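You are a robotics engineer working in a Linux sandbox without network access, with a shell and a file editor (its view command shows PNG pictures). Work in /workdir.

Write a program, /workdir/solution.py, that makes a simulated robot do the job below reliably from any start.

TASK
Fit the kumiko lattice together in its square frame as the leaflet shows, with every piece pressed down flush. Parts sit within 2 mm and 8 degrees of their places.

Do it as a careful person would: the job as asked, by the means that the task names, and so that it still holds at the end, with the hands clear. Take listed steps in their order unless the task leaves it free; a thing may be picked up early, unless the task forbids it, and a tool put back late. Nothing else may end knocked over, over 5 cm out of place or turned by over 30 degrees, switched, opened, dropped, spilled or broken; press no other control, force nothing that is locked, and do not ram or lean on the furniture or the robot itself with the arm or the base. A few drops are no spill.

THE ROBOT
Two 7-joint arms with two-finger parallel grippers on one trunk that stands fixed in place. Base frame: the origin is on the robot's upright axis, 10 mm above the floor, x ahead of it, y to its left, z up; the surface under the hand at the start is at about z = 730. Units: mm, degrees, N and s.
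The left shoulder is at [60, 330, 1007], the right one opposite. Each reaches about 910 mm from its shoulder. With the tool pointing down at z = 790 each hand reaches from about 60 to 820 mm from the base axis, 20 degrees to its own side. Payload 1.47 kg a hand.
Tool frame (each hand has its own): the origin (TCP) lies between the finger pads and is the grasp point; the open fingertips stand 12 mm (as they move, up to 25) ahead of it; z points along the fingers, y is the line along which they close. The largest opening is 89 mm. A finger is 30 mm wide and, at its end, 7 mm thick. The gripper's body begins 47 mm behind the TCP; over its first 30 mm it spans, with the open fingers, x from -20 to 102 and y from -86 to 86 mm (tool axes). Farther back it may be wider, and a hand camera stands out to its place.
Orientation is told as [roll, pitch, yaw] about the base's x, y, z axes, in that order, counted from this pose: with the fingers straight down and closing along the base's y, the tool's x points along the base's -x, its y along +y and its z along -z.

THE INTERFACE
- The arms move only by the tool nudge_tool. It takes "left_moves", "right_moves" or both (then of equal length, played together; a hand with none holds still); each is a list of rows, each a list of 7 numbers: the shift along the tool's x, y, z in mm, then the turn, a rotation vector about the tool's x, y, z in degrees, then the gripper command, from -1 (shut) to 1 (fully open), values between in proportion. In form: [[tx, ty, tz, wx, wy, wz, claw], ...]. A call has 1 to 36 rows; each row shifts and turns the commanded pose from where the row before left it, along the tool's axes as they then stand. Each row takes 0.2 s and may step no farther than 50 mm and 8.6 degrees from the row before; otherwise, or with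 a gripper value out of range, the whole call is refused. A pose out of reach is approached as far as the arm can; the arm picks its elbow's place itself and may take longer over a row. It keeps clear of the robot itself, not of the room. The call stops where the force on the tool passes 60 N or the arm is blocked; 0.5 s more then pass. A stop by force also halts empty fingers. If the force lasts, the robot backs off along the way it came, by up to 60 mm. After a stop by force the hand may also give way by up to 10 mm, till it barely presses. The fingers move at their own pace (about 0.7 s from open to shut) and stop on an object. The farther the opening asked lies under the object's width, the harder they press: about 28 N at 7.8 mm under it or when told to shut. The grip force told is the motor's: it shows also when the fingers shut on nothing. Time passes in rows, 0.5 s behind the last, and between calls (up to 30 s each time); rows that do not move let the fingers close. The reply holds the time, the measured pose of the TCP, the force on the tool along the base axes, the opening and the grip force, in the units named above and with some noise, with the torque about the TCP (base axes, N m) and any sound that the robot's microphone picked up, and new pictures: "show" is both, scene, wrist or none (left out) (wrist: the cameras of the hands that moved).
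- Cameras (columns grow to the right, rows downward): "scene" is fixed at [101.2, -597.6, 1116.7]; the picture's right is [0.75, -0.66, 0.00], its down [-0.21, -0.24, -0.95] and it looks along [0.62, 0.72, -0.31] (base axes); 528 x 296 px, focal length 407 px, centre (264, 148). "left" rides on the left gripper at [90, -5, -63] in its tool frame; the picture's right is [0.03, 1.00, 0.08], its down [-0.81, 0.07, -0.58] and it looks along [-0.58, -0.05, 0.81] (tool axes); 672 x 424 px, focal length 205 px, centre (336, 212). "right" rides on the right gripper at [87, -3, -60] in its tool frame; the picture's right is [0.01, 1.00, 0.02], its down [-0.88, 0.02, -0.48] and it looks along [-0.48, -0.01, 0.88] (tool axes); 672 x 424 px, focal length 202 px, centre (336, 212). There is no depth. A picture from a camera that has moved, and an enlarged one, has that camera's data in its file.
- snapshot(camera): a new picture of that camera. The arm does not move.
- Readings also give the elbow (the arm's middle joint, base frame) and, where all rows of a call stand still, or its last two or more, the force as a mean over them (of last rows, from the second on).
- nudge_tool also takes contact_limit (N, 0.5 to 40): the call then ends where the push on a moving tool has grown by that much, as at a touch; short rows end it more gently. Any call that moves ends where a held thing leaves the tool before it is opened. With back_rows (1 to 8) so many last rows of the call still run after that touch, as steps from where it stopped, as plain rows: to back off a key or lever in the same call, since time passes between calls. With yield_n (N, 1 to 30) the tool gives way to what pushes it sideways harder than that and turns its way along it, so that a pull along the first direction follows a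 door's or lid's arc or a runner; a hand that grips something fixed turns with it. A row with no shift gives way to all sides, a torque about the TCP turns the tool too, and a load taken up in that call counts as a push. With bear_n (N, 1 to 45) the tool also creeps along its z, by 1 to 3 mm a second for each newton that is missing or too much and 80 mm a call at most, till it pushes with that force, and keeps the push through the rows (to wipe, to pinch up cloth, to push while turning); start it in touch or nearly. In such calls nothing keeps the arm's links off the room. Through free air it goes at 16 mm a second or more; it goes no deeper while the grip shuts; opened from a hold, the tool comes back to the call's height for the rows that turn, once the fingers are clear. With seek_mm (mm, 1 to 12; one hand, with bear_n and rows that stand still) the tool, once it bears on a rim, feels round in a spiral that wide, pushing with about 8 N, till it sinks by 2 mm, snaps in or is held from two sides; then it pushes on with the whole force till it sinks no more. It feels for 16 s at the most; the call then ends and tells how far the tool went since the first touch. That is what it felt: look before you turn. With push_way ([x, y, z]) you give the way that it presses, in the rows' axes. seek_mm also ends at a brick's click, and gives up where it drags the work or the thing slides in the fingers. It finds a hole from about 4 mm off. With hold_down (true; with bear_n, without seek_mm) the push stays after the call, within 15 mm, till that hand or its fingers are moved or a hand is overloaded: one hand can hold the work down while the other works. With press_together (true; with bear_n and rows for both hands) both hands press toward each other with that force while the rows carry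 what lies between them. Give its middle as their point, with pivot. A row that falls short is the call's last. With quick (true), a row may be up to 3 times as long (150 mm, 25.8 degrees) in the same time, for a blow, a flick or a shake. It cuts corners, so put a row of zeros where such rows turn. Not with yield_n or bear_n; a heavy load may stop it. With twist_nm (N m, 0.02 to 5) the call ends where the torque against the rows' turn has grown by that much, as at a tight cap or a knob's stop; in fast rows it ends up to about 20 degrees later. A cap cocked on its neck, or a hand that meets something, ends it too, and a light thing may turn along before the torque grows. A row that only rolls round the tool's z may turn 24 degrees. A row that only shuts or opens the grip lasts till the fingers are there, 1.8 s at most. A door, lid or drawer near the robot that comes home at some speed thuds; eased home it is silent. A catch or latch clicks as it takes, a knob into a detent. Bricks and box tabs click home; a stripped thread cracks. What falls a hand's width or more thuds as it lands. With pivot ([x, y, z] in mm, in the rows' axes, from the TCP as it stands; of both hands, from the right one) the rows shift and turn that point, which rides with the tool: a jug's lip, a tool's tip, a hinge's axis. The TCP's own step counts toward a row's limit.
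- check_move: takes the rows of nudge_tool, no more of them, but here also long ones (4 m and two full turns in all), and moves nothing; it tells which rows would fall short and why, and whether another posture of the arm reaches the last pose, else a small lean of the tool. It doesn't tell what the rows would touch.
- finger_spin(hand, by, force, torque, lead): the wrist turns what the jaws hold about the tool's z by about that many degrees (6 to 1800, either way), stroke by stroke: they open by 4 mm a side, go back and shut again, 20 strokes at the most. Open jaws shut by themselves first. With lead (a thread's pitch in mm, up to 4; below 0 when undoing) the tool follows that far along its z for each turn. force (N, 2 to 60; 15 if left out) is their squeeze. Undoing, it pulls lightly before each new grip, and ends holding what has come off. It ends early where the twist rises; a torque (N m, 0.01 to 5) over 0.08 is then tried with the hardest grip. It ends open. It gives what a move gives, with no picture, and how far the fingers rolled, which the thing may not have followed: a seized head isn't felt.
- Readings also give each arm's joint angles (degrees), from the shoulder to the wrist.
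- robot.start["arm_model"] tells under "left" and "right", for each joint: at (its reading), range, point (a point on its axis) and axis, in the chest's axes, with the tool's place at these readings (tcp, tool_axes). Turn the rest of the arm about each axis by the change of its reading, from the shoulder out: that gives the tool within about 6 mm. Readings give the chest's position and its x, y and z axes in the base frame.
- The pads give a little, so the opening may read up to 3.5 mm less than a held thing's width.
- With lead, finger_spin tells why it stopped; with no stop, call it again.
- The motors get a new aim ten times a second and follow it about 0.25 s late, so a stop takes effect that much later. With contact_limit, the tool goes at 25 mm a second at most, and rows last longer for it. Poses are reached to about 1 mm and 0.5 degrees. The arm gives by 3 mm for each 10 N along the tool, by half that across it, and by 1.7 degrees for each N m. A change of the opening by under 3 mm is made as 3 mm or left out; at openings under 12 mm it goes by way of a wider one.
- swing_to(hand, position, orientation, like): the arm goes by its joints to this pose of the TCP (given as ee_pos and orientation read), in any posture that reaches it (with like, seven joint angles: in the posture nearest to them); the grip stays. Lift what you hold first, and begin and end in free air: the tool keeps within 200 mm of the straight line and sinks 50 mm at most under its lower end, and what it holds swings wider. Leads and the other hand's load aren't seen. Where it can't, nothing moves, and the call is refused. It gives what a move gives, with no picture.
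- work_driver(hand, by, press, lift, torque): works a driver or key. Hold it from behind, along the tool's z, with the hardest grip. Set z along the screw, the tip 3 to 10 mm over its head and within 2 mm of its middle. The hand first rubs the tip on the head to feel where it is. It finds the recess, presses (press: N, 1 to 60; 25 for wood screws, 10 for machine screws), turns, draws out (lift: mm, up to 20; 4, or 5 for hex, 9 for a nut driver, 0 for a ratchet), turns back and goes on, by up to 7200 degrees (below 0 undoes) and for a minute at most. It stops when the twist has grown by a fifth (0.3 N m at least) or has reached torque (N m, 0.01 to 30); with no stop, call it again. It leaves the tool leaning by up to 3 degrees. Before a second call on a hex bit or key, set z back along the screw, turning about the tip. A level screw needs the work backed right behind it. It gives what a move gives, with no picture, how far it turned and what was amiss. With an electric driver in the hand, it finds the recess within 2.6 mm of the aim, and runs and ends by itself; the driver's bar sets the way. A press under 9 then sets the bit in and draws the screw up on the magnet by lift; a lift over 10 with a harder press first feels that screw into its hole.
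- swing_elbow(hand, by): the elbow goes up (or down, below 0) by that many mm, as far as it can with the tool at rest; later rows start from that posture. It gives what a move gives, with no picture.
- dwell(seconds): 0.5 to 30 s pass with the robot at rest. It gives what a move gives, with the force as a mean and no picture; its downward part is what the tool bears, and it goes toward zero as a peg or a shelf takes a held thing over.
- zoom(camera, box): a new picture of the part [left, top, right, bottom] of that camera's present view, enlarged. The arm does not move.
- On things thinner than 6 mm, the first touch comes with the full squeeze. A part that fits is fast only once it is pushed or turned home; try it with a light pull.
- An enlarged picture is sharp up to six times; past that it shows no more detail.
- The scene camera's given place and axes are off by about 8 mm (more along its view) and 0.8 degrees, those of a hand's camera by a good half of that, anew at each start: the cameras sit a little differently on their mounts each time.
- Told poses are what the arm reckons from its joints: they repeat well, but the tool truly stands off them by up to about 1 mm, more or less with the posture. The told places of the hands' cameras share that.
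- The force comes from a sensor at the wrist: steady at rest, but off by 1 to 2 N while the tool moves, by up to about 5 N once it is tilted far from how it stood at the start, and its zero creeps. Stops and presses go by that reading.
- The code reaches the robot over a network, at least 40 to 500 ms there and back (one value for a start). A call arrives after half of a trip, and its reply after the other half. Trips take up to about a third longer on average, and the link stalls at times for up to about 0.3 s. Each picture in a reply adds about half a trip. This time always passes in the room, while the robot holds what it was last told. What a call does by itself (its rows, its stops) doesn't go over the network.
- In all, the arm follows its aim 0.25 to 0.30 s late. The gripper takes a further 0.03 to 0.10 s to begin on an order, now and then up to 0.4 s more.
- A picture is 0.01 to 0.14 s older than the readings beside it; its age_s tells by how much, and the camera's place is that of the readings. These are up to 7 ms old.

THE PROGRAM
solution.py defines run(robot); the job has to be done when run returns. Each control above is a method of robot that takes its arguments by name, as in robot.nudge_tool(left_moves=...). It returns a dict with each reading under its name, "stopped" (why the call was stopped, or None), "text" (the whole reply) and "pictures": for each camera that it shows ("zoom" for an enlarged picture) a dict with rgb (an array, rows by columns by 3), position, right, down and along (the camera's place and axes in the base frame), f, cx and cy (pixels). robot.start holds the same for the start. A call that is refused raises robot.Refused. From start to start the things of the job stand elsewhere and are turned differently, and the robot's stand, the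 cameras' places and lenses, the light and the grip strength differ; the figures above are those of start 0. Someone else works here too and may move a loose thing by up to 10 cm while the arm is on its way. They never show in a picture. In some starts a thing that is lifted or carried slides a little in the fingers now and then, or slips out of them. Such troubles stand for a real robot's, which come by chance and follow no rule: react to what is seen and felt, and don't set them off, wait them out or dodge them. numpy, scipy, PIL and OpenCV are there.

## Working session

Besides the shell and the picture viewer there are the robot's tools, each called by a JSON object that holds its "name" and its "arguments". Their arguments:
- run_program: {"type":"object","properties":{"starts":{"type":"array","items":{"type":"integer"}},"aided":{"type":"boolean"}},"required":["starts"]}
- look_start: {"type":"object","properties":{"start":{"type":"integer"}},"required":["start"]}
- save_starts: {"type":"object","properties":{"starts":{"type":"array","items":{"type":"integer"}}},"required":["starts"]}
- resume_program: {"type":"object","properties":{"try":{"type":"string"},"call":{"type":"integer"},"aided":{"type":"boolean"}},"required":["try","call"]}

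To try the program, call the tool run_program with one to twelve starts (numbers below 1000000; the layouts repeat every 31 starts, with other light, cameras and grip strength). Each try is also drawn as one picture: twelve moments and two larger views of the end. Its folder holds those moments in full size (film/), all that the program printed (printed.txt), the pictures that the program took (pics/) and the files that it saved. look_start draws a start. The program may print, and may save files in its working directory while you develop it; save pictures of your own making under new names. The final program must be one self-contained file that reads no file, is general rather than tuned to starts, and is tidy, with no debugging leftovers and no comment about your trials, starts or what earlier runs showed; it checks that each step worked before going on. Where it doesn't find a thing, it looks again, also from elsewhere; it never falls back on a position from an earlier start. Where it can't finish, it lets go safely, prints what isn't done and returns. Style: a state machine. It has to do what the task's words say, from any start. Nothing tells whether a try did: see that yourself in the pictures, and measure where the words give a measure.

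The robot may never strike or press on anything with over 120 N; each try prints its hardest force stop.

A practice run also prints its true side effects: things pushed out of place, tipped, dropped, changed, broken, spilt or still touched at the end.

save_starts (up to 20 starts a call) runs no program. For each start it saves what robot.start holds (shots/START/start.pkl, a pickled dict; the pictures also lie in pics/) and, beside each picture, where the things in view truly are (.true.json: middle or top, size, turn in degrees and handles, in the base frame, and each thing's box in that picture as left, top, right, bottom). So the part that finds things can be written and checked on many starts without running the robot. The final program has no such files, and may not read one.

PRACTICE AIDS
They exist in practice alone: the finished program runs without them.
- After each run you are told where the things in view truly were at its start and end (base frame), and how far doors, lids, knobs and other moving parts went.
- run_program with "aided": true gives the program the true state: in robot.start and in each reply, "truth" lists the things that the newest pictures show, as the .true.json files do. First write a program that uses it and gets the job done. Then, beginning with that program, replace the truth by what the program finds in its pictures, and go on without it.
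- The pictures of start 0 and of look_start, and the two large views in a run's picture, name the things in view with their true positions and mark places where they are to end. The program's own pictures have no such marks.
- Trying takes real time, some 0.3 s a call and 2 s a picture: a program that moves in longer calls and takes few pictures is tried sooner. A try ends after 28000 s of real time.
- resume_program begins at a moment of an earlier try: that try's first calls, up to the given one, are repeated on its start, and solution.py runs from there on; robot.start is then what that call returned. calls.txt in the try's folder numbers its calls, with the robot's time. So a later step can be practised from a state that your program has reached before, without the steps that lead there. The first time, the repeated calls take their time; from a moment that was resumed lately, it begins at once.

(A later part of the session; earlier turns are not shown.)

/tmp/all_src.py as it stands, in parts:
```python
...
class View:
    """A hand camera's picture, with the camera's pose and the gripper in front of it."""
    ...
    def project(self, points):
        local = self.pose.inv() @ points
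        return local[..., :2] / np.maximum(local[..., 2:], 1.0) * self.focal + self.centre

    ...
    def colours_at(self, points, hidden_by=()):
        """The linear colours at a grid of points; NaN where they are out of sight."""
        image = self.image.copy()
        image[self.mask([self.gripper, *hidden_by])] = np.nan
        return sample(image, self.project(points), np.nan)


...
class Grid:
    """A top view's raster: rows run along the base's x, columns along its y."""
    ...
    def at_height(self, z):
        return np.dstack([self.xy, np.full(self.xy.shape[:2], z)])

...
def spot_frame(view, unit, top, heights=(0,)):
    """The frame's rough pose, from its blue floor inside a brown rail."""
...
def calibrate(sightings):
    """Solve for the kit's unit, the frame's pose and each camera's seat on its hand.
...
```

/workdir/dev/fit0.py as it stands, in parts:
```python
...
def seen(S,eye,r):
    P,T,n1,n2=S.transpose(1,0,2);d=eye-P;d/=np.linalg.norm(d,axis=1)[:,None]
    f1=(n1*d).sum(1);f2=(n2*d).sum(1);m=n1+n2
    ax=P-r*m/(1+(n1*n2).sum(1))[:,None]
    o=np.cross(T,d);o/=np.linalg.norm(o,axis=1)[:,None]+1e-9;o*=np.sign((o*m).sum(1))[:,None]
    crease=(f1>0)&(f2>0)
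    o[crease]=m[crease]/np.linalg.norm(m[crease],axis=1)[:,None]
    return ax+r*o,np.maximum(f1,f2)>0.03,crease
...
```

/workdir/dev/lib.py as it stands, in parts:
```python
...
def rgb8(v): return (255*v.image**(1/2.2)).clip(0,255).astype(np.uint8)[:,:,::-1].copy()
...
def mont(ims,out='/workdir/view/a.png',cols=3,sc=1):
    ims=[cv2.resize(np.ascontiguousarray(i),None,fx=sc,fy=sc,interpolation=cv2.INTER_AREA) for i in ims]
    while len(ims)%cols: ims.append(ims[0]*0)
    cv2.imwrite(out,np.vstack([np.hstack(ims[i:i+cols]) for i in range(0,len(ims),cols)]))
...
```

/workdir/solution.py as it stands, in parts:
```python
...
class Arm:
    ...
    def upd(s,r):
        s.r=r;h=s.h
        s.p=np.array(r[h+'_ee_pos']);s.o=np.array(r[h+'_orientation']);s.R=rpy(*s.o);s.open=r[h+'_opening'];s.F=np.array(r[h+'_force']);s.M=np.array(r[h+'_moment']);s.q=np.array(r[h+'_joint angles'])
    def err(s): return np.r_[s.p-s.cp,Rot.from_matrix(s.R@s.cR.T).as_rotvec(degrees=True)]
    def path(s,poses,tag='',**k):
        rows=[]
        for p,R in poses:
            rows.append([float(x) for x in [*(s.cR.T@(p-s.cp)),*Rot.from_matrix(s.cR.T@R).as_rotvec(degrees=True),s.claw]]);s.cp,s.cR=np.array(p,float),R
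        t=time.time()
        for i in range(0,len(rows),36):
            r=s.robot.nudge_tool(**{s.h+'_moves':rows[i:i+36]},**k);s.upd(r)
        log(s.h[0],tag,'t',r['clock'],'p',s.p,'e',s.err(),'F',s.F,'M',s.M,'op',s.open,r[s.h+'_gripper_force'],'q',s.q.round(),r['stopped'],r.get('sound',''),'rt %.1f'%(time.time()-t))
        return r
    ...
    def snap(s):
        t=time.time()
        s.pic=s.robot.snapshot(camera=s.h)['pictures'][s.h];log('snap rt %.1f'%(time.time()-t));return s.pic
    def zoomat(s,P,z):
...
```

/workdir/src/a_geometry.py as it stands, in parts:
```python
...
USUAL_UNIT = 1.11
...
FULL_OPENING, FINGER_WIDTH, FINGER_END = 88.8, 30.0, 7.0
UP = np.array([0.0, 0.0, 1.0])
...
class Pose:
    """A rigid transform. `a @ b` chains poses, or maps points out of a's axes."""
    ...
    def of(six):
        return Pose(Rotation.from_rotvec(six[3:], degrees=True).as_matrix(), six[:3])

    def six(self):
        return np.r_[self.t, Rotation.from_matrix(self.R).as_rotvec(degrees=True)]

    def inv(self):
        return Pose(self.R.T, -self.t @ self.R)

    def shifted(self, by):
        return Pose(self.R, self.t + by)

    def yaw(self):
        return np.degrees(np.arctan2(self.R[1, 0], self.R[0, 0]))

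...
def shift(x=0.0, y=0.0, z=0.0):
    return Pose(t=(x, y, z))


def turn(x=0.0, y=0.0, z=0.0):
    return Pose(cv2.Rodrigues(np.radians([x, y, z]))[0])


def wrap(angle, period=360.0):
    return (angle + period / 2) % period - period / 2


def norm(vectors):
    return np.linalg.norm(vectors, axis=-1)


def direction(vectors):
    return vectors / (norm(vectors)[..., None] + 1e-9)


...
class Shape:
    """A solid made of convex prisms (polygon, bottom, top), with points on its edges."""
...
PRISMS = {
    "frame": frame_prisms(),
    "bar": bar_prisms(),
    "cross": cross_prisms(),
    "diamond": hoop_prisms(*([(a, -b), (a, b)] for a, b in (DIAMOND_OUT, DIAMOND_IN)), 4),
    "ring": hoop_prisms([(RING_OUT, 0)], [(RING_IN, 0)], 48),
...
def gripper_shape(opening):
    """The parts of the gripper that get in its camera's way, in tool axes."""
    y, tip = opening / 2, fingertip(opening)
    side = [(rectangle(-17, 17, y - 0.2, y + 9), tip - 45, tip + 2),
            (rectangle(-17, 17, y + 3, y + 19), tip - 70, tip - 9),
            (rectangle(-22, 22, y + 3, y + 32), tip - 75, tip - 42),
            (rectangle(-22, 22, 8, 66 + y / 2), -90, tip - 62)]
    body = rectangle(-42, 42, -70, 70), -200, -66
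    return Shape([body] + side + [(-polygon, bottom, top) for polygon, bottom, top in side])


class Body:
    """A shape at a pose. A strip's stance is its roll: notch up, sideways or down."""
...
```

```bash
cd /workdir && python3 -c "
import pickle,numpy as np,glob
np.set_printoptions(precision=2,suppress=True,linewidth=200)
d=pickle.load(open('shots/0/start.pkl','rb'))
print(d['arm_model']['left']['range'], d['arm_model']['right']['range'])
for f in sorted(glob.glob('shots/*/start.pkl')):
    d=pickle.load(open(f,'rb'))
    print(f[6:8],*[(np.round(d[h+'_ee_pos']).tolist(),np.round(d[h+'_orientation']).tolist()[2],round(d[h+'_joint angles'][6])) for h in('left','right')])
"
```

```text
[[-175.0, 175.0], [-116.0, 118.0], [-175.0, 175.0], [-3.0, 181.0], [-175.0, 175.0], [-95.0, 178.0], [-175.0, 175.0]] [[-175.0, 175.0], [-116.0, 118.0], [-175.0, 175.0], [-3.0, 181.0], [-175.0, 175.0], [-95.0, 178.0], [-175.0, 175.0]]
0/ ([565.0, 284.0, 1008.0], 0.0, -142) ([443.0, -132.0, 1059.0], 0.0, -148)
1/ ([423.0, 187.0, 1071.0], 0.0, -144) ([501.0, -250.0, 1002.0], -0.0, -146)
10 ([296.0, 505.0, 1085.0], 0.0, 135) ([392.0, -247.0, 1051.0], 0.0, -145)
11 ([392.0, 246.0, 1092.0], 0.0, -148) ([384.0, -74.0, 1054.0], -0.0, -141)
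2/ ([422.0, 192.0, 1065.0], 0.0, -144) ([353.0, -170.0, 1096.0], 0.0, -139)
3/ ([419.0, 196.0, 1049.0], 0.0, -143) ([346.0, -611.0, 1098.0], 0.0, 140)
31 ([476.0, 243.0, 1006.0], 0.0, -155) ([476.0, -636.0, 1012.0], 0.0, 142)
34 ([369.0, 133.0, 1086.0], 0.0, -144) ([476.0, -260.0, 1020.0], 0.0, -143)
4/ ([362.0, 149.0, 1086.0], -0.0, -143) ([553.0, -278.0, 999.0], 0.0, -140)
41 ([295.0, 505.0, 997.0], 0.0, 140) ([418.0, -200.0, 1075.0], 0.0, -133)
5/ ([597.0, 251.0, 988.0], 0.0, -142) ([450.0, -238.0, 1077.0], -0.0, -141)
6/ ([428.0, 176.0, 1064.0], -0.0, -144) ([353.0, -603.0, 1027.0], 0.0, 138)
62 ([319.0, 635.0, 1034.0], 0.0, 133) ([383.0, -82.0, 1071.0], 0.0, -141)
65 ([430.0, 172.0, 1019.0], 0.0, -144) ([367.0, -136.0, 1106.0], 0.0, -140)
7/ ([399.0, 234.0, 1057.0], -0.0, -143) ([392.0, -554.0, 1067.0], 0.0, 139)
72 ([296.0, 505.0, 1022.0], 0.0, 136) ([594.0, -280.0, 1002.0], 0.0, -155)
8/ ([420.0, 196.0, 1075.0], 0.0, -155) ([419.0, -197.0, 1030.0], 0.0, -139)
9/ ([368.0, 132.0, 1090.0], -0.0, -144) ([466.0, -187.0, 1034.0], 0.0, -139)
```

```bash
cd /workdir && python3 - <<'E'
import re
s=open('src/a_geometry.py').read()
s=s.replace('''    """The parts of the gripper that get in its camera's way, in tool axes."""''','''    """The parts of the gripper that get in its camera's way, in the hand's axes."""''')
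s=s.replace('''for polygon, bottom, top in side])''','''for polygon, bottom, top in side], roll=180)''')
s=s.replace('''        return np.degrees(np.arctan2(self.R[1, 0], self.R[0, 0]))''','''        return np.degrees(np.arctan2(self.R[1, 0] - self.R[0, 1], self.R[0, 0] + self.R[1, 1]))''')
open('src/a_geometry.py','w').write(s)
E
cat > src/d_arm.py <<'E'


# -------------------------------------------------------------------- arms

FLIP = np.array([1.0, -1.0, -1.0])


class Trouble(Exception):
    """A step did not work out."""


def hand_pose(position, yaw=0.0, lean=0.0):
    return shift(*position) @ turn(z=yaw) @ turn(y=-lean)


class Arm:
    """One arm. A hand's pose is its TCP's, with z up the fingers and x toward the camera."""

    def __init__(self, robot, name):
        self.robot, self.name, self.side = robot, name, 1 if name == "left" else -1
        self.shoulder = np.array([60.0, 330.0 * self.side, 1007.0])
        self.rest = hand_pose((400, 360 * self.side, 1000))
        self.read(robot.start)
        self.asked_opening, self.mount = FULL_OPENING, Pose()
        self.lens = View(robot.start["pictures"][name], self.mount, None)
        self.bracket = self.pose.inv() @ self.lens.told

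    def read(self, reply):
        def value(key):
            return np.array(reply[f"{self.name}_{key}"], float)
        R = Rotation.from_euler("xyz", value("orientation"), degrees=True).as_matrix()
        self.pose = Pose(R, value("ee_pos")) @ turn(z=180)
        self.opening, self.force, self.moment = float(value("opening")), value("force"), value("moment")
        self.joints, self.stopped = value("joint angles"), reply["stopped"]

    def slack(self, pose):
        """How many mm of reach are left at the pose; negative where the arm can't take it."""
        wrist = pose.t + 247 * pose.R[:, 2] - self.shoulder
        axial = wrist @ pose.R[:, 2]
        stretch = np.hypot(axial, np.sqrt(wrist @ wrist - axial ** 2) - 76)
        twist = wrap(pose.yaw() - np.degrees(np.arctan2(wrist[1], wrist[0])))
        return min(649 - stretch, stretch - 190, 3 * (135 - abs(twist)))

    def follow(self, poses, step=45.0, **options):
        """Go straight from pose to pose; returns why the move was stopped, if it was."""
        rows, claw = [], 2 * self.asked_opening / FULL_OPENING - 1
        for start, end in zip([self.pose, *poses], poses):
            whole = (start.inv() @ end).six()
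            count = int(max(norm(whole[:3]) / step, norm(whole[3:]) / 8)) + 1
            for k in range(count):
                row = (Pose.of(whole * k / count).inv() @ Pose.of(whole * (k + 1) / count)).six()
                rows.append([*(row * np.tile(FLIP, 2)).tolist(), claw])
        for first in range(0, len(rows), 36):
            self.read(self.robot.nudge_tool(**{f"{self.name}_moves": rows[first:first + 36]}, **options))
            if self.stopped:
                break
        return self.stopped

    def move(self, *poses, step=45.0):
        if self.follow([*poses, poses[-1]], step):
            raise Trouble(self.stopped)

    def travel(self, target, height=0.0, step=45.0):
        """Rise to the height, cross over with the wrist turning its free way round, and sink."""
        ends = [pose.shifted(UP * max(0, height - pose.t[2])) for pose in (self.pose, target)]
        yaws = [wrap(pose.yaw() + 20 * self.side) - 20 * self.side for pose in ends]
        start, end = (np.r_[(pose @ turn(z=-yaw)).six(), yaw] for pose, yaw in zip(ends, yaws))
        count = int(max(norm((end - start)[:3]) / step, norm((end - start)[3:]) / 7)) + 1
        way = [Pose.of(x[:6]) @ turn(z=x[6]) for x in np.linspace(start, end, count + 1)]
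        self.move(way[0], *way, way[-1], target, step=step)

    def grip(self, opening):
        self.asked_opening = float(np.clip(opening, 0, FULL_OPENING))
        self.follow([self.pose] * 2)

    def unfold(self):
        """Bring the arm into an elbow-up posture with the camera on the far side."""
        if abs(self.pose.t[1]) > 400:
            winding = np.sign(self.robot.start["arm_model"][self.name]["axis"][6][2] * self.joints[6])
            self.move(hand_pose((430, 350 * self.side, 1020), self.pose.yaw() - 40 * winding))
        self.read(self.robot.swing_to(hand=self.name, position=[480, 290 * self.side, 1000],
                                      orientation=[0, 0, 180], like=[0, 0, 0, 110, 0, 60, 45 * self.side]))
        if self.stopped:
            raise Trouble(self.stopped)

    def park(self):
        if norm(self.pose.t - self.rest.t) > 20:
            self.travel(self.rest, min(self.pose.t[2] + 70, self.rest.t[2]))

    def look(self, at=None, focal=None):
        """Take a picture, enlarged to that focal length round a point if one is given."""
        if at is None:
            picture = self.robot.snapshot(camera=self.name)["pictures"][self.name]
        else:
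            self.lens.pose = self.pose @ self.bracket @ self.mount
            half = self.lens.size / 2 * min(1, self.lens.focal / focal)
            middle = self.lens.project(at).clip(half, self.lens.size - half)
            box = np.r_[middle - half, middle + half].clip(0, np.tile(self.lens.size, 2)).tolist()
            picture = self.robot.zoom(camera=self.name, box=box)["pictures"]["zoom"]
        return View(picture, self.mount, Body("gripper", gripper_shape(self.opening), self.pose))
E
cat > dev/tail.py <<'E'


# ======================= development hooks (not in the final program)
import pickle as _pk, time as _tm, zlib as _zl
np.set_printoptions(precision=2, suppress=True, linewidth=200)
_LOG = open('log.txt', 'w'); _N = [0]; _T0=_tm.time()
def log(*a): print('[%d]' % _N[0], *a, file=_LOG, flush=True)
class _Spy:
    def __init__(s, r): s._r = r; s.start = r.start; s.Refused = r.Refused
    def __getattr__(s, n):
        def f(**k):
            _N[0] += 1
            r = getattr(s._r, n)(**k)
            h = k.get('hand') or ('left' if 'left_moves' in k else 'right')
            if h + '_ee_pos' in r:
                o = {a: b for a, b in k.items() if 'moves' not in a and n == 'nudge_tool'}
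                st = (r['stopped'] or '').replace('the commanded pose', '|')
                log('  .', h[0], n[:5], len(k.get(h + '_moves', [])), o or '', 't', r['clock'], r[h + '_ee_pos'], r[h + '_orientation'], 'F', r[h + '_force'], 'M', r[h + '_moment'], 'op', r[h + '_opening'], 'g', r[h + '_gripper_force'], 'q', np.round(r[h + '_joint angles']).astype(int).tolist(), st.split('|')[0], r.get('sound', ''))
            elif 'pictures' in r: s.last = list(r['pictures'].values())[0]
            return r
        return f
_look = Arm.look; _VF = open('views.pkl', 'wb')
def _look2(self, *a, **k):
    v = _look(self, *a, **k); v.n = _N[0]
    pic = {k: x for k, x in self.robot.last.items() if k != 'rgb'}
    _pk.dump(dict(n=_N[0], hand=self.name, pic=pic, mount=self.mount.six(), pose=self.pose.six(), open=self.opening, zoom=bool(a or k)), _VF); _VF.flush()
    return v
Arm.look = _look2
_fit = fit; _FF = open('fits.pkl', 'wb')
def _bd(b): return (b.kind, b.stance, b.pose.six())
def fit(views, group, others, spread, rounds=3):
    import sys
    who = sys._getframe(1).f_code.co_name; g0 = [_bd(b) for b in group]; p0 = group[0].pose
    m = _fit(views, group, others, spread, rounds)
    if who not in ('confirm',):
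        _pk.dump(dict(n=_N[0], who=who, views=[v.n for v in views], before=g0, after=[_bd(b) for b in group], others=[_bd(b) for b in others], spread=spread, unit=max(group[0].shape.high[0] / np.concatenate([p[0] for p in PRISMS[group[0].kind]])[:, 0].max(), 0)), _FF); _FF.flush()
        log('    fit', who, group[0].kind, len(group), 'moved', (p0.inv() @ group[0].pose).six(), 'sup %.2f n %d' % tuple(m[:2]))
    return m
_run = run
def run(robot):
    try: _run(_Spy(robot))
    finally: log('END real %.0f' % (_tm.time() - _T0))
E
cat > /tmp/job0.py <<'E'

def run(robot):
    arms=[Arm(robot,'left'),Arm(robot,'right')]
    for a in arms: a.unfold()
    sh=Shape(PRISMS['frame'],USUAL_UNIT);S=[]
    def sight(i):
        v=arms[i].look();b=Body('frame',sh,spot_frame(v,USUAL_UNIT,775,range(-40,41,10)))
        fit([v],[b],[],(4,4,8,.7,.7,2));seen=v.told.inv()@b.pose;S.append((i,v.told,Pose(seen.R,seen.t/USUAL_UNIT)));return b.pose
    arms[1].park()
    arms[0].travel(hand_pose((580,80,1000),0,25));C=sight(0).t*(1,1,0)+(0,0,775)
    for i,a in enumerate(arms):
        s=a.side
        for d,phi,lean in [([-75,0,55],0,25),([-40,60*s,90],-85*s,0),([-80,0,100],55*s,10),([-60,20*s,100],-25*s,45)]:
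            p=hand_pose(C+d,phi,lean)
            while a.slack(p)<20: p=p.shifted(5*direction((a.shoulder-p.t)*(1,1,0)))
            a.travel(p);sight(i)
        u,fr,mo,mi=calibrate(S);log('cal',u*206,fr.six(),mi);C=fr.t+(0,0,8*u)
        for b,m in zip(arms,mo): b.mount=m
        a.look(C+(260,0,100),300)
        for dx,dy in [(-90,110),(90,110),(90,320),(-90,320)]:
            p=hand_pose(C+(dx-60,dy*s,210),0,20)
            while a.slack(p)<20: p=p.shifted(5*direction((a.shoulder-p.t)*(1,1,0)))
            a.travel(p);a.look(C+(dx,dy*s,-20),340)
        a.park()
    _pk.dump((u,fr.six(),[m.six() for m in mo]),open('cal.pkl','wb'))
E
cat src/[a-d]_*.py /tmp/job0.py dev/tail.py > solution.py && python3 -c "import ast;ast.parse(open('solution.py').read())"
```

```text
(no output)
```

{"name": "run_program", "arguments": {"starts": [124,125,126,127,128,129,130,131,132,133,134,135], "aided": true}}

```text
start 124: the program ran to its end; ended at 96 s after 41 calls; force stops 0; side effects: none; picture: runs/010_start124/film.png
truly, at the start (base frame, mm): lattice frame middle [692.0, 75.0, 755.0], turned -90.0 degrees; long bar middle [692.0, 227.0, 749.0], turned 0.0 degrees; long bar middle [702.0, 268.0, 749.0], turned 1.0 degrees; long bar middle [676.0, 297.0, 749.0], turned 6.0 degrees; long bar middle [678.0, 347.0, 749.0], turned 0.0 degrees; cross piece middle [724.0, -92.0, 749.0], turned 3.0 degrees; cross piece middle [747.0, -117.0, 749.0], turned 0.0 degrees; cross piece middle [794.0, -249.0, 749.0], turned -179.0 degrees; cross piece middle [741.0, -203.0, 749.0], turned 40.0 degrees; cross piece middle [640.0, -72.0, 749.0], turned 3.0 degrees; cross piece middle [626.0, -115.0, 749.0], turned 1.0 degrees; cross piece middle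 [642.0, -142.0, 749.0], turned 4.0 degrees; cross piece middle [628.0, -197.0, 749.0], turned 169.0 degrees; green diamond middle [546.0, 455.0, 745.0], turned 50.0 degrees; green diamond middle [641.0, 412.0, 749.0], turned -115.0 degrees; green diamond middle [730.0, 405.0, 749.0], turned -17.0 degrees
truly, at the end (base frame, mm): lattice frame middle [692.0, 75.0, 755.0], turned -90.0 degrees; long bar middle [692.0, 227.0, 749.0], turned 0.0 degrees; long bar middle [702.0, 268.0, 749.0], turned 1.0 degrees; long bar middle [676.0, 297.0, 749.0], turned 6.0 degrees; long bar middle [678.0, 347.0, 749.0], turned 0.0 degrees; cross piece middle [724.0, -92.0, 749.0], turned 3.0 degrees; cross piece middle [747.0, -117.0, 749.0], turned 0.0 degrees; cross piece middle [794.0, -249.0, 749.0], turned -179.0 degrees; cross piece middle [741.0, -203.0, 749.0], turned 40.0 degrees; cross piece middle [640.0, -72.0, 749.0], turned 3.0 degrees; cross piece middle [626.0, -115.0, 749.0], turned 1.0 degrees; cross piece middle [642.0, -142.0, 749.0], turned 4.0 degrees; cross piece middle [628.0, -197.0, 749.0], turned 169.0 degrees; green diamond middle [546.0, 455.0, 745.0], turned 50.0 degrees; green diamond middle [641.0, 412.0, 749.0], turned -115.0 degrees; green diamond middle [730.0, 405.0, 749.0], turned -17.0 degrees

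start 125: the program ran to its end; ended at 91 s after 41 calls; force stops 0; side effects: none; picture: runs/010_start125/film.png
truly, at the start (base frame, mm): lattice frame middle [662.0, -1.0, 758.0], turned -98.0 degrees; long bar middle [654.0, 164.0, 753.0], turned 4.0 degrees; long bar middle [640.0, 196.0, 753.0], turned 1.0 degrees; long bar middle [678.0, 223.0, 753.0], turned 179.0 degrees; long bar middle [655.0, 265.0, 753.0], turned 176.0 degrees; cross piece middle [713.0, -152.0, 753.0], turned 162.0 degrees; cross piece middle [761.0, -185.0, 753.0], turned -173.0 degrees; cross piece middle [724.0, -232.0, 753.0], turned 161.0 degrees; cross piece middle [705.0, -305.0, 753.0], turned 83.0 degrees; cross piece middle [580.0, -148.0, 753.0], turned -4.0 degrees; cross piece middle [605.0, -190.0, 753.0], turned -8.0 degrees; cross piece middle [583.0, -215.0, 753.0], turned 5.0 degrees; cross piece middle [580.0, -281.0, 753.0], turned -7.0 degrees; green diamond middle [462.0, 152.0, 749.0], turned -88.0 degrees; green diamond middle [617.0, 359.0, 753.0], turned -157.0 degrees; green diamond middle [711.0, 334.0, 753.0], turned 100.0 degrees
truly, at the end (base frame, mm): lattice frame middle [662.0, -1.0, 758.0], turned -98.0 degrees; long bar middle [654.0, 164.0, 753.0], turned 4.0 degrees; long bar middle [640.0, 196.0, 753.0], turned 1.0 degrees; long bar middle [678.0, 223.0, 753.0], turned 179.0 degrees; long bar middle [655.0, 265.0, 753.0], turned 176.0 degrees; cross piece middle [713.0, -152.0, 753.0], turned 162.0 degrees; cross piece middle [761.0, -185.0, 753.0], turned -173.0 degrees; cross piece middle [724.0, -232.0, 753.0], turned 161.0 degrees; cross piece middle [705.0, -305.0, 753.0], turned 83.0 degrees; cross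 piece middle [580.0, -148.0, 753.0], turned -4.0 degrees; cross piece middle [605.0, -190.0, 753.0], turned -8.0 degrees; cross piece middle [583.0, -215.0, 753.0], turned 5.0 degrees; cross piece middle [580.0, -281.0, 753.0], turned -7.0 degrees; green diamond middle [462.0, 152.0, 749.0], turned -88.0 degrees; green diamond middle [617.0, 359.0, 753.0], turned -157.0 degrees; green diamond middle [711.0, 334.0, 753.0], turned 100.0 degrees

start 126: the program ran to its end; ended at 88 s after 42 calls; force stops 0; side effects: none; picture: runs/010_start126/film.png
truly, at the start (base frame, mm): lattice frame middle [606.0, -27.0, 760.0], turned -93.0 degrees; long bar middle [657.0, 126.0, 755.0], turned 3.0 degrees; long bar middle [611.0, 165.0, 755.0], turned -1.0 degrees; long bar middle [607.0, 201.0, 755.0], turned 7.0 degrees; long bar middle [623.0, 241.0, 755.0], turned 0.0 degrees; cross piece middle [654.0, -167.0, 755.0], turned -166.0 degrees; cross piece middle [662.0, -207.0, 755.0], turned -9.0 degrees; cross piece middle [746.0, -233.0, 755.0], turned -128.0 degrees; cross piece middle [730.0, -312.0, 755.0], turned -113.0 degrees; cross piece middle [558.0, -165.0, 755.0], turned -151.0 degrees; cross piece middle [564.0, -201.0, 755.0], turned 0.0 degrees; cross piece middle [542.0, -249.0, 755.0], turned -132.0 degrees; cross piece middle [551.0, -293.0, 755.0], turned -128.0 degrees; green diamond middle [467.0, 252.0, 755.0], turned 58.0 degrees; green diamond middle [571.0, 295.0, 755.0], turned -144.0 degrees; green diamond middle [681.0, 289.0, 755.0], turned 122.0 degrees
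truly, at the end (base frame, mm): lattice frame middle [606.0, -27.0, 760.0], turned -93.0 degrees; long bar middle [657.0, 126.0, 755.0], turned 3.0 degrees; long bar middle [611.0, 165.0, 755.0], turned -1.0 degrees; long bar middle [607.0, 201.0, 755.0], turned 7.0 degrees; long bar middle [623.0, 241.0, 755.0], turned 0.0 degrees; cross piece middle [654.0, -167.0, 755.0], turned -166.0 degrees; cross piece middle [662.0, -207.0, 755.0], turned -9.0 degrees; cross piece middle [746.0, -233.0, 755.0], turned -128.0 degrees; cross piece middle [730.0, -312.0, 755.0], turned -113.0 degrees; cross piece middle [558.0, -165.0, 755.0], turned -151.0 degrees; cross piece middle [564.0, -201.0, 755.0], turned 0.0 degrees; cross piece middle [542.0, -249.0, 755.0], turned -132.0 degrees; cross piece middle [551.0, -293.0, 755.0], turned -128.0 degrees; green diamond middle [467.0, 252.0, 755.0], turned 58.0 degrees; green diamond middle [571.0, 295.0, 755.0], turned -144.0 degrees; green diamond middle [681.0, 289.0, 755.0], turned 122.0 degrees

start 127: the program ran to its end; ended at 89 s after 42 calls; force stops 0; side effects: none; picture: runs/010_start127/film.png
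truly, at the start (base frame, mm): lattice frame middle [641.0, -27.0, 770.0], turned -90.0 degrees; long bar middle [697.0, 122.0, 765.0], turned 9.0 degrees; long bar middle [686.0, 179.0, 765.0], turned 4.0 degrees; long bar middle [666.0, 193.0, 765.0], turned -171.0 degrees; long bar middle [673.0, 254.0, 765.0], turned -172.0 degrees; cross piece middle [756.0, -162.0, 765.0], turned 16.0 degrees; cross piece middle [772.0, -208.0, 765.0], turned 60.0 degrees; cross piece middle [842.0, -371.0, 764.0], turned -71.0 degrees; cross piece middle [752.0, -397.0, 757.0], turned -171.0 degrees; cross piece middle [646.0, -175.0, 765.0], turned -164.0 degrees; cross piece middle [665.0, -206.0, 765.0], turned -166.0 degrees; cross piece middle [641.0, -261.0, 765.0], turned -158.0 degrees; cross piece middle [641.0, -291.0, 765.0], turned -169.0 degrees; green diamond middle [425.0, 308.0, 757.0], turned 166.0 degrees; green diamond middle [607.0, 319.0, 765.0], turned -15.0 degrees; green diamond middle [738.0, -323.0, 765.0], turned -149.0 degrees
truly, at the end (base frame, mm): lattice frame middle [641.0, -27.0, 770.0], turned -90.0 degrees; long bar middle [697.0, 122.0, 765.0], turned 9.0 degrees; long bar middle [686.0, 179.0, 765.0], turned 4.0 degrees; long bar middle [666.0, 193.0, 765.0], turned -171.0 degrees; long bar middle [673.0, 254.0, 765.0], turned -172.0 degrees; cross piece middle [756.0, -162.0, 765.0], turned 16.0 degrees; cross piece middle [772.0, -208.0, 765.0], turned 60.0 degrees; cross piece middle [842.0, -371.0, 764.0], turned -71.0 degrees; cross piece middle [752.0, -397.0, 757.0], turned -171.0 degrees; cross piece middle [646.0, -175.0, 765.0], turned -164.0 degrees; cross piece middle [665.0, -206.0, 765.0], turned -166.0 degrees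; cross piece middle [641.0, -261.0, 765.0], turned -158.0 degrees; cross piece middle [641.0, -291.0, 765.0], turned -169.0 degrees; green diamond middle [425.0, 308.0, 757.0], turned 166.0 degrees; green diamond middle [607.0, 319.0, 765.0], turned -15.0 degrees; green diamond middle [738.0, -323.0, 765.0], turned -149.0 degrees

start 128: the program ran to its end; ended at 87 s after 41 calls; force stops 0; side effects: none; picture: runs/010_start128/film.png
truly, at the start (base frame, mm): lattice frame middle [644.0, -77.0, 768.0], turned -91.0 degrees; long bar middle [650.0, 67.0, 762.0], turned 2.0 degrees; long bar middle [634.0, 125.0, 762.0], turned -1.0 degrees; long bar middle [648.0, 156.0, 762.0], turned -177.0 degrees; long bar middle [662.0, 183.0, 762.0], turned -177.0 degrees; cross piece middle [695.0, -249.0, 762.0], turned -18.0 degrees; cross piece middle [690.0, -279.0, 762.0], turned -15.0 degrees; cross piece middle [742.0, -399.0, 762.0], turned 99.0 degrees; cross piece middle [684.0, -344.0, 762.0], turned -124.0 degrees; cross piece middle [571.0, -233.0, 762.0], turned 163.0 degrees; cross piece middle [557.0, -255.0, 762.0], turned 163.0 degrees; cross piece middle [592.0, -307.0, 762.0], turned 174.0 degrees; cross piece middle [572.0, -334.0, 762.0], turned 171.0 degrees; green diamond middle [431.0, 222.0, 754.0], turned -89.0 degrees; green diamond middle [589.0, 240.0, 762.0], turned 57.0 degrees; green diamond middle [673.0, 220.0, 762.0], turned -97.0 degrees
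truly, at the end (base frame, mm): lattice frame middle [644.0, -77.0, 768.0], turned -91.0 degrees; long bar middle [650.0, 67.0, 762.0], turned 2.0 degrees; long bar middle [634.0, 125.0, 762.0], turned -1.0 degrees; long bar middle [648.0, 156.0, 762.0], turned -177.0 degrees; long bar middle [662.0, 183.0, 762.0], turned -177.0 degrees; cross piece middle [695.0, -249.0, 762.0], turned -18.0 degrees; cross piece middle [690.0, -279.0, 762.0], turned -15.0 degrees; cross piece middle [742.0, -399.0, 762.0], turned 99.0 degrees; cross piece middle [684.0, -344.0, 762.0], turned -124.0 degrees; cross piece middle [571.0, -233.0, 762.0], turned 163.0 degrees; cross piece middle [557.0, -255.0, 762.0], turned 163.0 degrees; cross piece middle [592.0, -307.0, 762.0], turned 174.0 degrees; cross piece middle [572.0, -334.0, 762.0], turned 171.0 degrees; green diamond middle [431.0, 222.0, 754.0], turned -89.0 degrees; green diamond middle [589.0, 240.0, 762.0], turned 57.0 degrees; green diamond middle [673.0, 220.0, 762.0], turned -97.0 degrees

start 129: the program ran to its end; ended at 88 s after 42 calls; force stops 0; side effects: none; picture: runs/010_start129/film.png
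truly, at the start (base frame, mm): lattice frame middle [670.0, -8.0, 758.0], turned -89.0 degrees; long bar middle [670.0, 134.0, 752.0], turned -1.0 degrees; long bar middle [677.0, 174.0, 752.0], turned 3.0 degrees; long bar middle [719.0, 197.0, 752.0], turned -175.0 degrees; long bar middle [690.0, 255.0, 752.0], turned -179.0 degrees; cross piece middle [720.0, -166.0, 752.0], turned -11.0 degrees; cross piece middle [717.0, -247.0, 752.0], turned -2.0 degrees; cross piece middle [772.0, -276.0, 752.0], turned -178.0 degrees; cross piece middle [799.0, -301.0, 752.0], turned 176.0 degrees; cross piece middle [609.0, -161.0, 752.0], turned 171.0 degrees; cross piece middle [599.0, -201.0, 752.0], turned 158.0 degrees; cross piece middle [621.0, -242.0, 752.0], turned 170.0 degrees; cross piece middle [587.0, -283.0, 752.0], turned -179.0 degrees; green diamond middle [546.0, 309.0, 751.0], turned 170.0 degrees; green diamond middle [663.0, -393.0, 752.0], turned -157.0 degrees; green diamond middle [755.0, 319.0, 752.0], turned -59.0 degrees
truly, at the end (base frame, mm): lattice frame middle [670.0, -8.0, 758.0], turned -89.0 degrees; long bar middle [670.0, 134.0, 752.0], turned -1.0 degrees; long bar middle [677.0, 174.0, 752.0], turned 3.0 degrees; long bar middle [719.0, 197.0, 752.0], turned -175.0 degrees; long bar middle [690.0, 255.0, 752.0], turned -179.0 degrees; cross piece middle [720.0, -166.0, 752.0], turned -11.0 degrees; cross piece middle [717.0, -247.0, 752.0], turned -2.0 degrees; cross piece middle [772.0, -276.0, 752.0], turned -178.0 degrees; cross piece middle [799.0, -301.0, 752.0], turned 176.0 degrees; cross piece middle [609.0, -161.0, 752.0], turned 171.0 degrees; cross piece middle [599.0, -201.0, 752.0], turned 158.0 degrees; cross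 piece middle [621.0, -242.0, 752.0], turned 170.0 degrees; cross piece middle [587.0, -283.0, 752.0], turned -179.0 degrees; green diamond middle [546.0, 309.0, 751.0], turned 170.0 degrees; green diamond middle [663.0, -393.0, 752.0], turned -157.0 degrees; green diamond middle [755.0, 319.0, 752.0], turned -59.0 degrees

start 130: the program ran to its end; ended at 96 s after 42 calls; force stops 0; side effects: none; picture: runs/010_start130/film.png
truly, at the start (base frame, mm): lattice frame middle [661.0, -1.0, 771.0], turned -91.0 degrees; long bar middle [686.0, 144.0, 765.0], turned -1.0 degrees; long bar middle [605.0, 197.0, 765.0], turned 6.0 degrees; long bar middle [680.0, 216.0, 765.0], turned -175.0 degrees; long bar middle [702.0, 262.0, 765.0], turned -173.0 degrees; cross piece middle [734.0, -167.0, 765.0], turned -19.0 degrees; cross piece middle [732.0, -213.0, 765.0], turned 13.0 degrees; cross piece middle [739.0, -260.0, 765.0], turned -145.0 degrees; cross piece middle [764.0, -315.0, 765.0], turned 17.0 degrees; cross piece middle [638.0, -150.0, 765.0], turned 170.0 degrees; cross piece middle [630.0, -198.0, 765.0], turned 177.0 degrees; cross piece middle [630.0, -252.0, 765.0], turned 169.0 degrees; cross piece middle [611.0, -293.0, 765.0], turned 162.0 degrees; green diamond middle [506.0, 30.0, 763.0], turned 83.0 degrees; green diamond middle [612.0, 319.0, 765.0], turned 146.0 degrees; green diamond middle [745.0, 307.0, 765.0], turned -174.0 degrees
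truly, at the end (base frame, mm): lattice frame middle [661.0, -1.0, 771.0], turned -91.0 degrees; long bar middle [686.0, 144.0, 765.0], turned -1.0 degrees; long bar middle [605.0, 197.0, 765.0], turned 6.0 degrees; long bar middle [680.0, 216.0, 765.0], turned -175.0 degrees; long bar middle [702.0, 262.0, 765.0], turned -173.0 degrees; cross piece middle [734.0, -167.0, 765.0], turned -19.0 degrees; cross piece middle [732.0, -213.0, 765.0], turned 13.0 degrees; cross piece middle [739.0, -260.0, 765.0], turned -145.0 degrees; cross piece middle [764.0, -315.0, 765.0], turned 17.0 degrees; cross piece middle [638.0, -150.0, 765.0], turned 170.0 degrees; cross piece middle [630.0, -198.0, 765.0], turned 177.0 degrees; cross piece middle [630.0, -252.0, 765.0], turned 169.0 degrees; cross piece middle [611.0, -293.0, 765.0], turned 162.0 degrees; green diamond middle [506.0, 30.0, 763.0], turned 83.0 degrees; green diamond middle [612.0, 319.0, 765.0], turned 146.0 degrees; green diamond middle [745.0, 307.0, 765.0], turned -174.0 degrees

start 131: the program ran to its end; ended at 106 s after 42 calls; force stops 0; side effects: none; picture: runs/010_start131/film.png
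truly, at the start (base frame, mm): lattice frame middle [683.0, 106.0, 760.0], turned -82.0 degrees; long bar middle [655.0, 246.0, 754.0], turned 8.0 degrees; long bar middle [668.0, 295.0, 754.0], turned 7.0 degrees; long bar middle [661.0, 322.0, 754.0], turned 4.0 degrees; long bar middle [644.0, 353.0, 754.0], turned 6.0 degrees; cross piece middle [759.0, -34.0, 754.0], turned 18.0 degrees; cross piece middle [744.0, -85.0, 754.0], turned 22.0 degrees; cross piece middle [743.0, -117.0, 754.0], turned 32.0 degrees; cross piece middle [767.0, -185.0, 754.0], turned 31.0 degrees; cross piece middle [607.0, -54.0, 754.0], turned -177.0 degrees; cross piece middle [645.0, -89.0, 754.0], turned -3.0 degrees; cross piece middle [630.0, -132.0, 754.0], turned 9.0 degrees; cross piece middle [653.0, -159.0, 754.0], turned -165.0 degrees; green diamond middle [492.0, 151.0, 752.0], turned 78.0 degrees; green diamond middle [659.0, -212.0, 754.0], turned 12.0 degrees; green diamond middle [678.0, 421.0, 754.0], turned -81.0 degrees
truly, at the end (base frame, mm): lattice frame middle [683.0, 106.0, 760.0], turned -82.0 degrees; long bar middle [655.0, 246.0, 754.0], turned 8.0 degrees; long bar middle [668.0, 295.0, 754.0], turned 7.0 degrees; long bar middle [661.0, 322.0, 754.0], turned 4.0 degrees; long bar middle [644.0, 353.0, 754.0], turned 6.0 degrees; cross piece middle [759.0, -34.0, 754.0], turned 18.0 degrees; cross piece middle [744.0, -85.0, 754.0], turned 22.0 degrees; cross piece middle [743.0, -117.0, 754.0], turned 32.0 degrees; cross piece middle [767.0, -185.0, 754.0], turned 31.0 degrees; cross piece middle [607.0, -54.0, 754.0], turned -177.0 degrees; cross piece middle [645.0, -89.0, 754.0], turned -3.0 degrees; cross piece middle [630.0, -132.0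, 754.0], turned 9.0 degrees; cross piece middle [653.0, -159.0, 754.0], turned -165.0 degrees; green diamond middle [492.0, 151.0, 752.0], turned 78.0 degrees; green diamond middle [659.0, -212.0, 754.0], turned 12.0 degrees; green diamond middle [678.0, 421.0, 754.0], turned -81.0 degrees

start 132: the program ran to its end; ended at 84 s after 41 calls; force stops 0; side effects: none; picture: runs/010_start132/film.png
truly, at the start (base frame, mm): lattice frame middle [675.0, -13.0, 756.0], turned -98.0 degrees; long bar middle [667.0, 131.0, 751.0], turned 171.0 degrees; long bar middle [675.0, 172.0, 751.0], turned -1.0 degrees; long bar middle [681.0, 206.0, 751.0], turned 0.0 degrees; long bar middle [645.0, 254.0, 751.0], turned 170.0 degrees; cross piece middle [700.0, -180.0, 751.0], turned 141.0 degrees; cross piece middle [724.0, -238.0, 751.0], turned -19.0 degrees; cross piece middle [750.0, -345.0, 751.0], turned -63.0 degrees; cross piece middle [598.0, -342.0, 751.0], turned 42.0 degrees; cross piece middle [610.0, -153.0, 751.0], turned 169.0 degrees; cross piece middle [591.0, -227.0, 751.0], turned 168.0 degrees; cross piece middle [582.0, -249.0, 751.0], turned -7.0 degrees; cross piece middle [610.0, -304.0, 751.0], turned -152.0 degrees; green diamond middle [517.0, 343.0, 751.0], turned -115.0 degrees; green diamond middle [612.0, 317.0, 751.0], turned 142.0 degrees; green diamond middle [690.0, 316.0, 751.0], turned -46.0 degrees
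truly, at the end (base frame, mm): lattice frame middle [675.0, -13.0, 756.0], turned -98.0 degrees; long bar middle [667.0, 131.0, 751.0], turned 171.0 degrees; long bar middle [675.0, 172.0, 751.0], turned -1.0 degrees; long bar middle [681.0, 206.0, 751.0], turned 0.0 degrees; long bar middle [645.0, 254.0, 751.0], turned 170.0 degrees; cross piece middle [700.0, -180.0, 751.0], turned 141.0 degrees; cross piece middle [724.0, -238.0, 751.0], turned -19.0 degrees; cross piece middle [750.0, -345.0, 751.0], turned -63.0 degrees; cross piece middle [598.0, -342.0, 751.0], turned 42.0 degrees; cross piece middle [610.0, -153.0, 751.0], turned 169.0 degrees; cross piece middle [591.0, -227.0, 751.0], turned 168.0 degrees; cross piece middle [582.0, -249.0, 751.0], turned -7.0 degrees; cross piece middle [610.0, -304.0, 751.0], turned -152.0 degrees; green diamond middle [517.0, 343.0, 751.0], turned -115.0 degrees; green diamond middle [612.0, 317.0, 751.0], turned 142.0 degrees; green diamond middle [690.0, 316.0, 751.0], turned -46.0 degrees

start 133: the program ran to its end; ended at 89 s after 42 calls; force stops 0; side effects: none; picture: runs/010_start133/film.png
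truly, at the start (base frame, mm): lattice frame middle [682.0, -31.0, 766.0], turned -88.0 degrees; long bar middle [679.0, 113.0, 760.0], turned 5.0 degrees; long bar middle [665.0, 158.0, 760.0], turned 1.0 degrees; long bar middle [684.0, 190.0, 760.0], turned -169.0 degrees; long bar middle [652.0, 225.0, 760.0], turned -169.0 degrees; cross piece middle [733.0, -172.0, 760.0], turned -177.0 degrees; cross piece middle [729.0, -241.0, 760.0], turned 60.0 degrees; cross piece middle [648.0, -381.0, 760.0], turned 5.0 degrees; cross piece middle [806.0, -308.0, 760.0], turned -39.0 degrees; cross piece middle [623.0, -172.0, 760.0], turned -174.0 degrees; cross piece middle [627.0, -230.0, 760.0], turned -177.0 degrees; cross piece middle [640.0, -260.0, 760.0], turned -176.0 degrees; cross piece middle [634.0, -288.0, 760.0], turned -179.0 degrees; green diamond middle [464.0, 59.0, 752.0], turned 33.0 degrees; green diamond middle [773.0, -358.0, 760.0], turned 69.0 degrees; green diamond middle [714.0, 278.0, 760.0], turned -7.0 degrees
truly, at the end (base frame, mm): lattice frame middle [682.0, -31.0, 766.0], turned -88.0 degrees; long bar middle [679.0, 113.0, 760.0], turned 5.0 degrees; long bar middle [665.0, 158.0, 760.0], turned 1.0 degrees; long bar middle [684.0, 190.0, 760.0], turned -169.0 degrees; long bar middle [652.0, 225.0, 760.0], turned -169.0 degrees; cross piece middle [733.0, -172.0, 760.0], turned -177.0 degrees; cross piece middle [729.0, -241.0, 760.0], turned 60.0 degrees; cross piece middle [648.0, -381.0, 760.0], turned 5.0 degrees; cross piece middle [806.0, -308.0, 760.0], turned -39.0 degrees; cross piece middle [623.0, -172.0, 760.0], turned -174.0 degrees; cross piece middle [627.0, -230.0, 760.0], turned -177.0 degrees; cross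 piece middle [640.0, -260.0, 760.0], turned -176.0 degrees; cross piece middle [634.0, -288.0, 760.0], turned -179.0 degrees; green diamond middle [464.0, 59.0, 752.0], turned 33.0 degrees; green diamond middle [773.0, -358.0, 760.0], turned 69.0 degrees; green diamond middle [714.0, 278.0, 760.0], turned -7.0 degrees

start 134: the program ran to its end; ended at 89 s after 42 calls; force stops 0; side effects: none; picture: runs/010_start134/film.png
truly, at the start (base frame, mm): lattice frame middle [715.0, -76.0, 754.0], turned -97.0 degrees; long bar middle [741.0, 73.0, 748.0], turned -7.0 degrees; long bar middle [750.0, 123.0, 748.0], turned -5.0 degrees; long bar middle [757.0, 139.0, 748.0], turned 172.0 degrees; long bar middle [746.0, 204.0, 748.0], turned 179.0 degrees; cross piece middle [759.0, -240.0, 748.0], turned -14.0 degrees; cross piece middle [735.0, -282.0, 748.0], turned -9.0 degrees; cross piece middle [718.0, -304.0, 748.0], turned -15.0 degrees; cross piece middle [749.0, -397.0, 748.0], turned -33.0 degrees; cross piece middle [658.0, -204.0, 748.0], turned 179.0 degrees; cross piece middle [624.0, -271.0, 748.0], turned 165.0 degrees; cross piece middle [606.0, -291.0, 748.0], turned 162.0 degrees; cross piece middle [617.0, -359.0, 748.0], turned -173.0 degrees; green diamond middle [447.0, -16.0, 740.0], turned -162.0 degrees; green diamond middle [713.0, 307.0, 745.0], turned -145.0 degrees; green diamond middle [774.0, 253.0, 748.0], turned -37.0 degrees
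truly, at the end (base frame, mm): lattice frame middle [715.0, -76.0, 754.0], turned -97.0 degrees; long bar middle [741.0, 73.0, 748.0], turned -7.0 degrees; long bar middle [750.0, 123.0, 748.0], turned -5.0 degrees; long bar middle [757.0, 139.0, 748.0], turned 172.0 degrees; long bar middle [746.0, 204.0, 748.0], turned 179.0 degrees; cross piece middle [759.0, -240.0, 748.0], turned -14.0 degrees; cross piece middle [735.0, -282.0, 748.0], turned -9.0 degrees; cross piece middle [718.0, -304.0, 748.0], turned -15.0 degrees; cross piece middle [749.0, -397.0, 748.0], turned -33.0 degrees; cross piece middle [658.0, -204.0, 748.0], turned 179.0 degrees; cross piece middle [624.0, -271.0, 748.0], turned 165.0 degrees; cross piece middle [606.0, -291.0, 748.0], turned 162.0 degrees; cross piece middle [617.0, -359.0, 748.0], turned -173.0 degrees; green diamond middle [447.0, -16.0, 740.0], turned -162.0 degrees; green diamond middle [713.0, 307.0, 745.0], turned -145.0 degrees; green diamond middle [774.0, 253.0, 748.0], turned -37.0 degrees

start 135: the program ran to its end; ended at 89 s after 42 calls; force stops 0; side effects: none; picture: runs/010_start135/film.png
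truly, at the start (base frame, mm): lattice frame middle [701.0, 70.0, 753.0], turned -91.0 degrees; long bar middle [682.0, 216.0, 748.0], turned 5.0 degrees; long bar middle [710.0, 280.0, 748.0], turned -3.0 degrees; long bar middle [707.0, 305.0, 748.0], turned -1.0 degrees; long bar middle [691.0, 359.0, 748.0], turned -7.0 degrees; cross piece middle [737.0, -69.0, 748.0], turned -11.0 degrees; cross piece middle [746.0, -125.0, 748.0], turned -12.0 degrees; cross piece middle [602.0, -262.0, 748.0], turned 19.0 degrees; cross piece middle [720.0, -202.0, 748.0], turned 26.0 degrees; cross piece middle [634.0, -93.0, 748.0], turned 12.0 degrees; cross piece middle [636.0, -124.0, 748.0], turned -159.0 degrees; cross piece middle [635.0, -163.0, 748.0], turned -146.0 degrees; cross piece middle [618.0, -207.0, 748.0], turned -133.0 degrees; green diamond middle [552.0, 312.0, 748.0], turned -75.0 degrees; green diamond middle [656.0, 416.0, 748.0], turned -146.0 degrees; green diamond middle [755.0, 411.0, 748.0], turned -108.0 degrees
truly, at the end (base frame, mm): lattice frame middle [701.0, 70.0, 753.0], turned -91.0 degrees; long bar middle [682.0, 216.0, 748.0], turned 5.0 degrees; long bar middle [710.0, 280.0, 748.0], turned -3.0 degrees; long bar middle [707.0, 305.0, 748.0], turned -1.0 degrees; long bar middle [691.0, 359.0, 748.0], turned -7.0 degrees; cross piece middle [737.0, -69.0, 748.0], turned -11.0 degrees; cross piece middle [746.0, -125.0, 748.0], turned -12.0 degrees; cross piece middle [602.0, -262.0, 748.0], turned 19.0 degrees; cross piece middle [720.0, -202.0, 748.0], turned 26.0 degrees; cross piece middle [634.0, -93.0, 748.0], turned 12.0 degrees; cross piece middle [636.0, -124.0, 748.0], turned -159.0 degrees; cross piece middle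 [635.0, -163.0, 748.0], turned -146.0 degrees; cross piece middle [618.0, -207.0, 748.0], turned -133.0 degrees; green diamond middle [552.0, 312.0, 748.0], turned -75.0 degrees; green diamond middle [656.0, 416.0, 748.0], turned -146.0 degrees; green diamond middle [755.0, 411.0, 748.0], turned -108.0 degrees
```

```bash
cd /workdir
for d in runs/010_*; do grep -h "cal \|END" $d/log.txt | tail -2 | tr '\n' ' '; echo; done; ls runs/010_start124/pics | tr '\n' ' '; cat >> dev/lib.py <<'E'
def loadall(f):
    out=[]
    with open(f,'rb') as h:
        while True:
            try: out.append(pickle.load(h))
            except Exception: return out
def runviews(d):
    R=loadall(d+'/views.pkl');P=sorted([f for f in glob.glob(d+'/pics/*.png') if not f.split('/')[-1].startswith('000_')],key=lambda f:int(f.split('/')[-1].split('_')[0]))
    for r,f in zip(R,P[-len(R):] if len(P)>len(R) else P): r['file']=f
    return R
def mkview(r):
    pic=dict(r['pic'],rgb=cv2.imread(r['file'])[:,:,::-1]);v=View(pic,Pose.of(r['mount']),Body('gripper',gripper_shape(r['open']),Pose.of(r['pose'])));v.n=r['n'];return v
E
cat > dev/u4.py <<'E'
from lib import *
ims=[];lf=[]
for s in range(124,136):
    d=f'/workdir/runs/010_start{s}';u,fr,mo=pickle.load(open(d+'/cal.pkl','rb'));fr=Pose.of(fr)
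    V=[mkview(r) for r in runviews(d) if r['zoom']]
    lf.append(rgb8(V[0]));V=V[1:5]+V[6:]
    g=Grid(fr.t[:2]-(330,570),fr.t[:2]+(300,570),2);P=g.at_height(fr.t[2]-18*u)
    C=np.array([v.colours_at(P) for v in V]);W=np.array([direction(v.pose.t-P)[...,2]**30 for v in V])*np.isfinite(C[...,0])
    im=(np.nan_to_num(C)*W[...,None]).sum(0)/(W.sum(0)[...,None]+1e-12)
    ims.append((255*im**(1/2.2)).astype(np.uint8)[::-1,::-1,::-1][:315,:570])
mont(ims);mont(lf,'/workdir/view/b.png',cols=4,sc=.6)
E
cd dev; python3 u4.py
```

```text
[31] cal 247.1383014224505 [691.9   74.97 759.5    0.     0.    -0.26] [0.24 0.16 0.2  0.34 0.1  0.25 0.32 0.06 0.09] [41] END real 65 
[31] cal 238.61134267755236 [661.95  -0.72 764.43   0.     0.    -7.57] [0.3  0.33 0.28 0.24 0.33 0.27 0.44 0.23 0.44] [41] END real 64 
[32] cal 214.0281703668968 [606.37 -26.27 765.23   0.     0.    -2.72] [0.08 0.27 0.35 0.31 0.34 0.32 0.27 0.25 0.3 ] [42] END real 62 
[32] cal 214.38879780730812 [641.52 -26.93 775.01   0.     0.     0.37] [0.37 0.5  0.77 0.68 0.42 0.33 0.92 0.8  0.26] [42] END real 68 
[31] cal 242.29506346152868 [643.77 -76.08 774.49   0.     0.    -0.68] [0.25 0.11 0.49 0.4  0.21 0.31 0.32 0.42 0.18] [41] END real 60 
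[32] cal 221.69486001433984 [670.18  -7.37 763.06   0.     0.     0.69] [0.42 0.29 0.28 0.4  0.25 0.26 0.27 0.44 0.1 ] [42] END real 61 
[32] cal 243.45896921236573 [661.15   0.25 776.64   0.     0.    -0.86] [0.44 0.19 0.6  0.59 0.26 0.24 0.64 0.43 0.35] [42] END real 67 
[32] cal 246.9826356979028 [682.8  106.78 765.63   0.     0.     7.88] [0.46 0.21 0.2  0.63 0.25 0.08 0.4  0.5  0.38] [42] END real 72 
[31] cal 212.89858165227767 [674.73 -12.88 760.27   0.     0.    -7.63] [0.33 0.29 0.08 0.23 0.13 0.17 0.06 0.08 0.17] [41] END real 64 
[32] cal 238.20321962691568 [681.86 -30.95 772.03   0.     0.     2.09] [0.18 0.23 0.31 0.1  0.23 0.2  0.14 0.23 0.29] [42] END real 64 
[32] cal 245.9976837508451 [714.71 -75.91 759.82   0.     0.    -6.64] [0.23 0.19 0.26 0.32 0.17 0.11 0.31 0.12 0.09] [42] END real 62 
[32] cal 226.79208279362078 [700.89  70.81 758.17   0.     0.    -1.36] [0.18 0.19 0.29 0.38 0.25 0.11 0.44 0.31 0.29] [42] END real 63 
000_left.json 000_left.png 000_right.json 000_right.png 000_scene.json 000_scene.png 007_left.json 007_left.png 009_left.json 009_left.png 012_left.json 012_left.png 015_left.json 015_left.png 018_left.json 018_left.png 019_zoom.json 019_zoom.png 022_zoom.json 022_zoom.png 024_zoom.json 024_zoom.png 027_zoom.json 027_zoom.png 029_zoom.json 029_zoom.png 033_right.json 033_right.png 036_right.json 036_right.png 039_right.json 039_right.png 042_right.json 042_right.png 043_zoom.json 043_zoom.png 045_zoom.json 045_zoom.png 048_zoom.json 048_zoom.png 051_zoom.json 051_zoom.png 053_zoom.json 053_zoom.png 
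```

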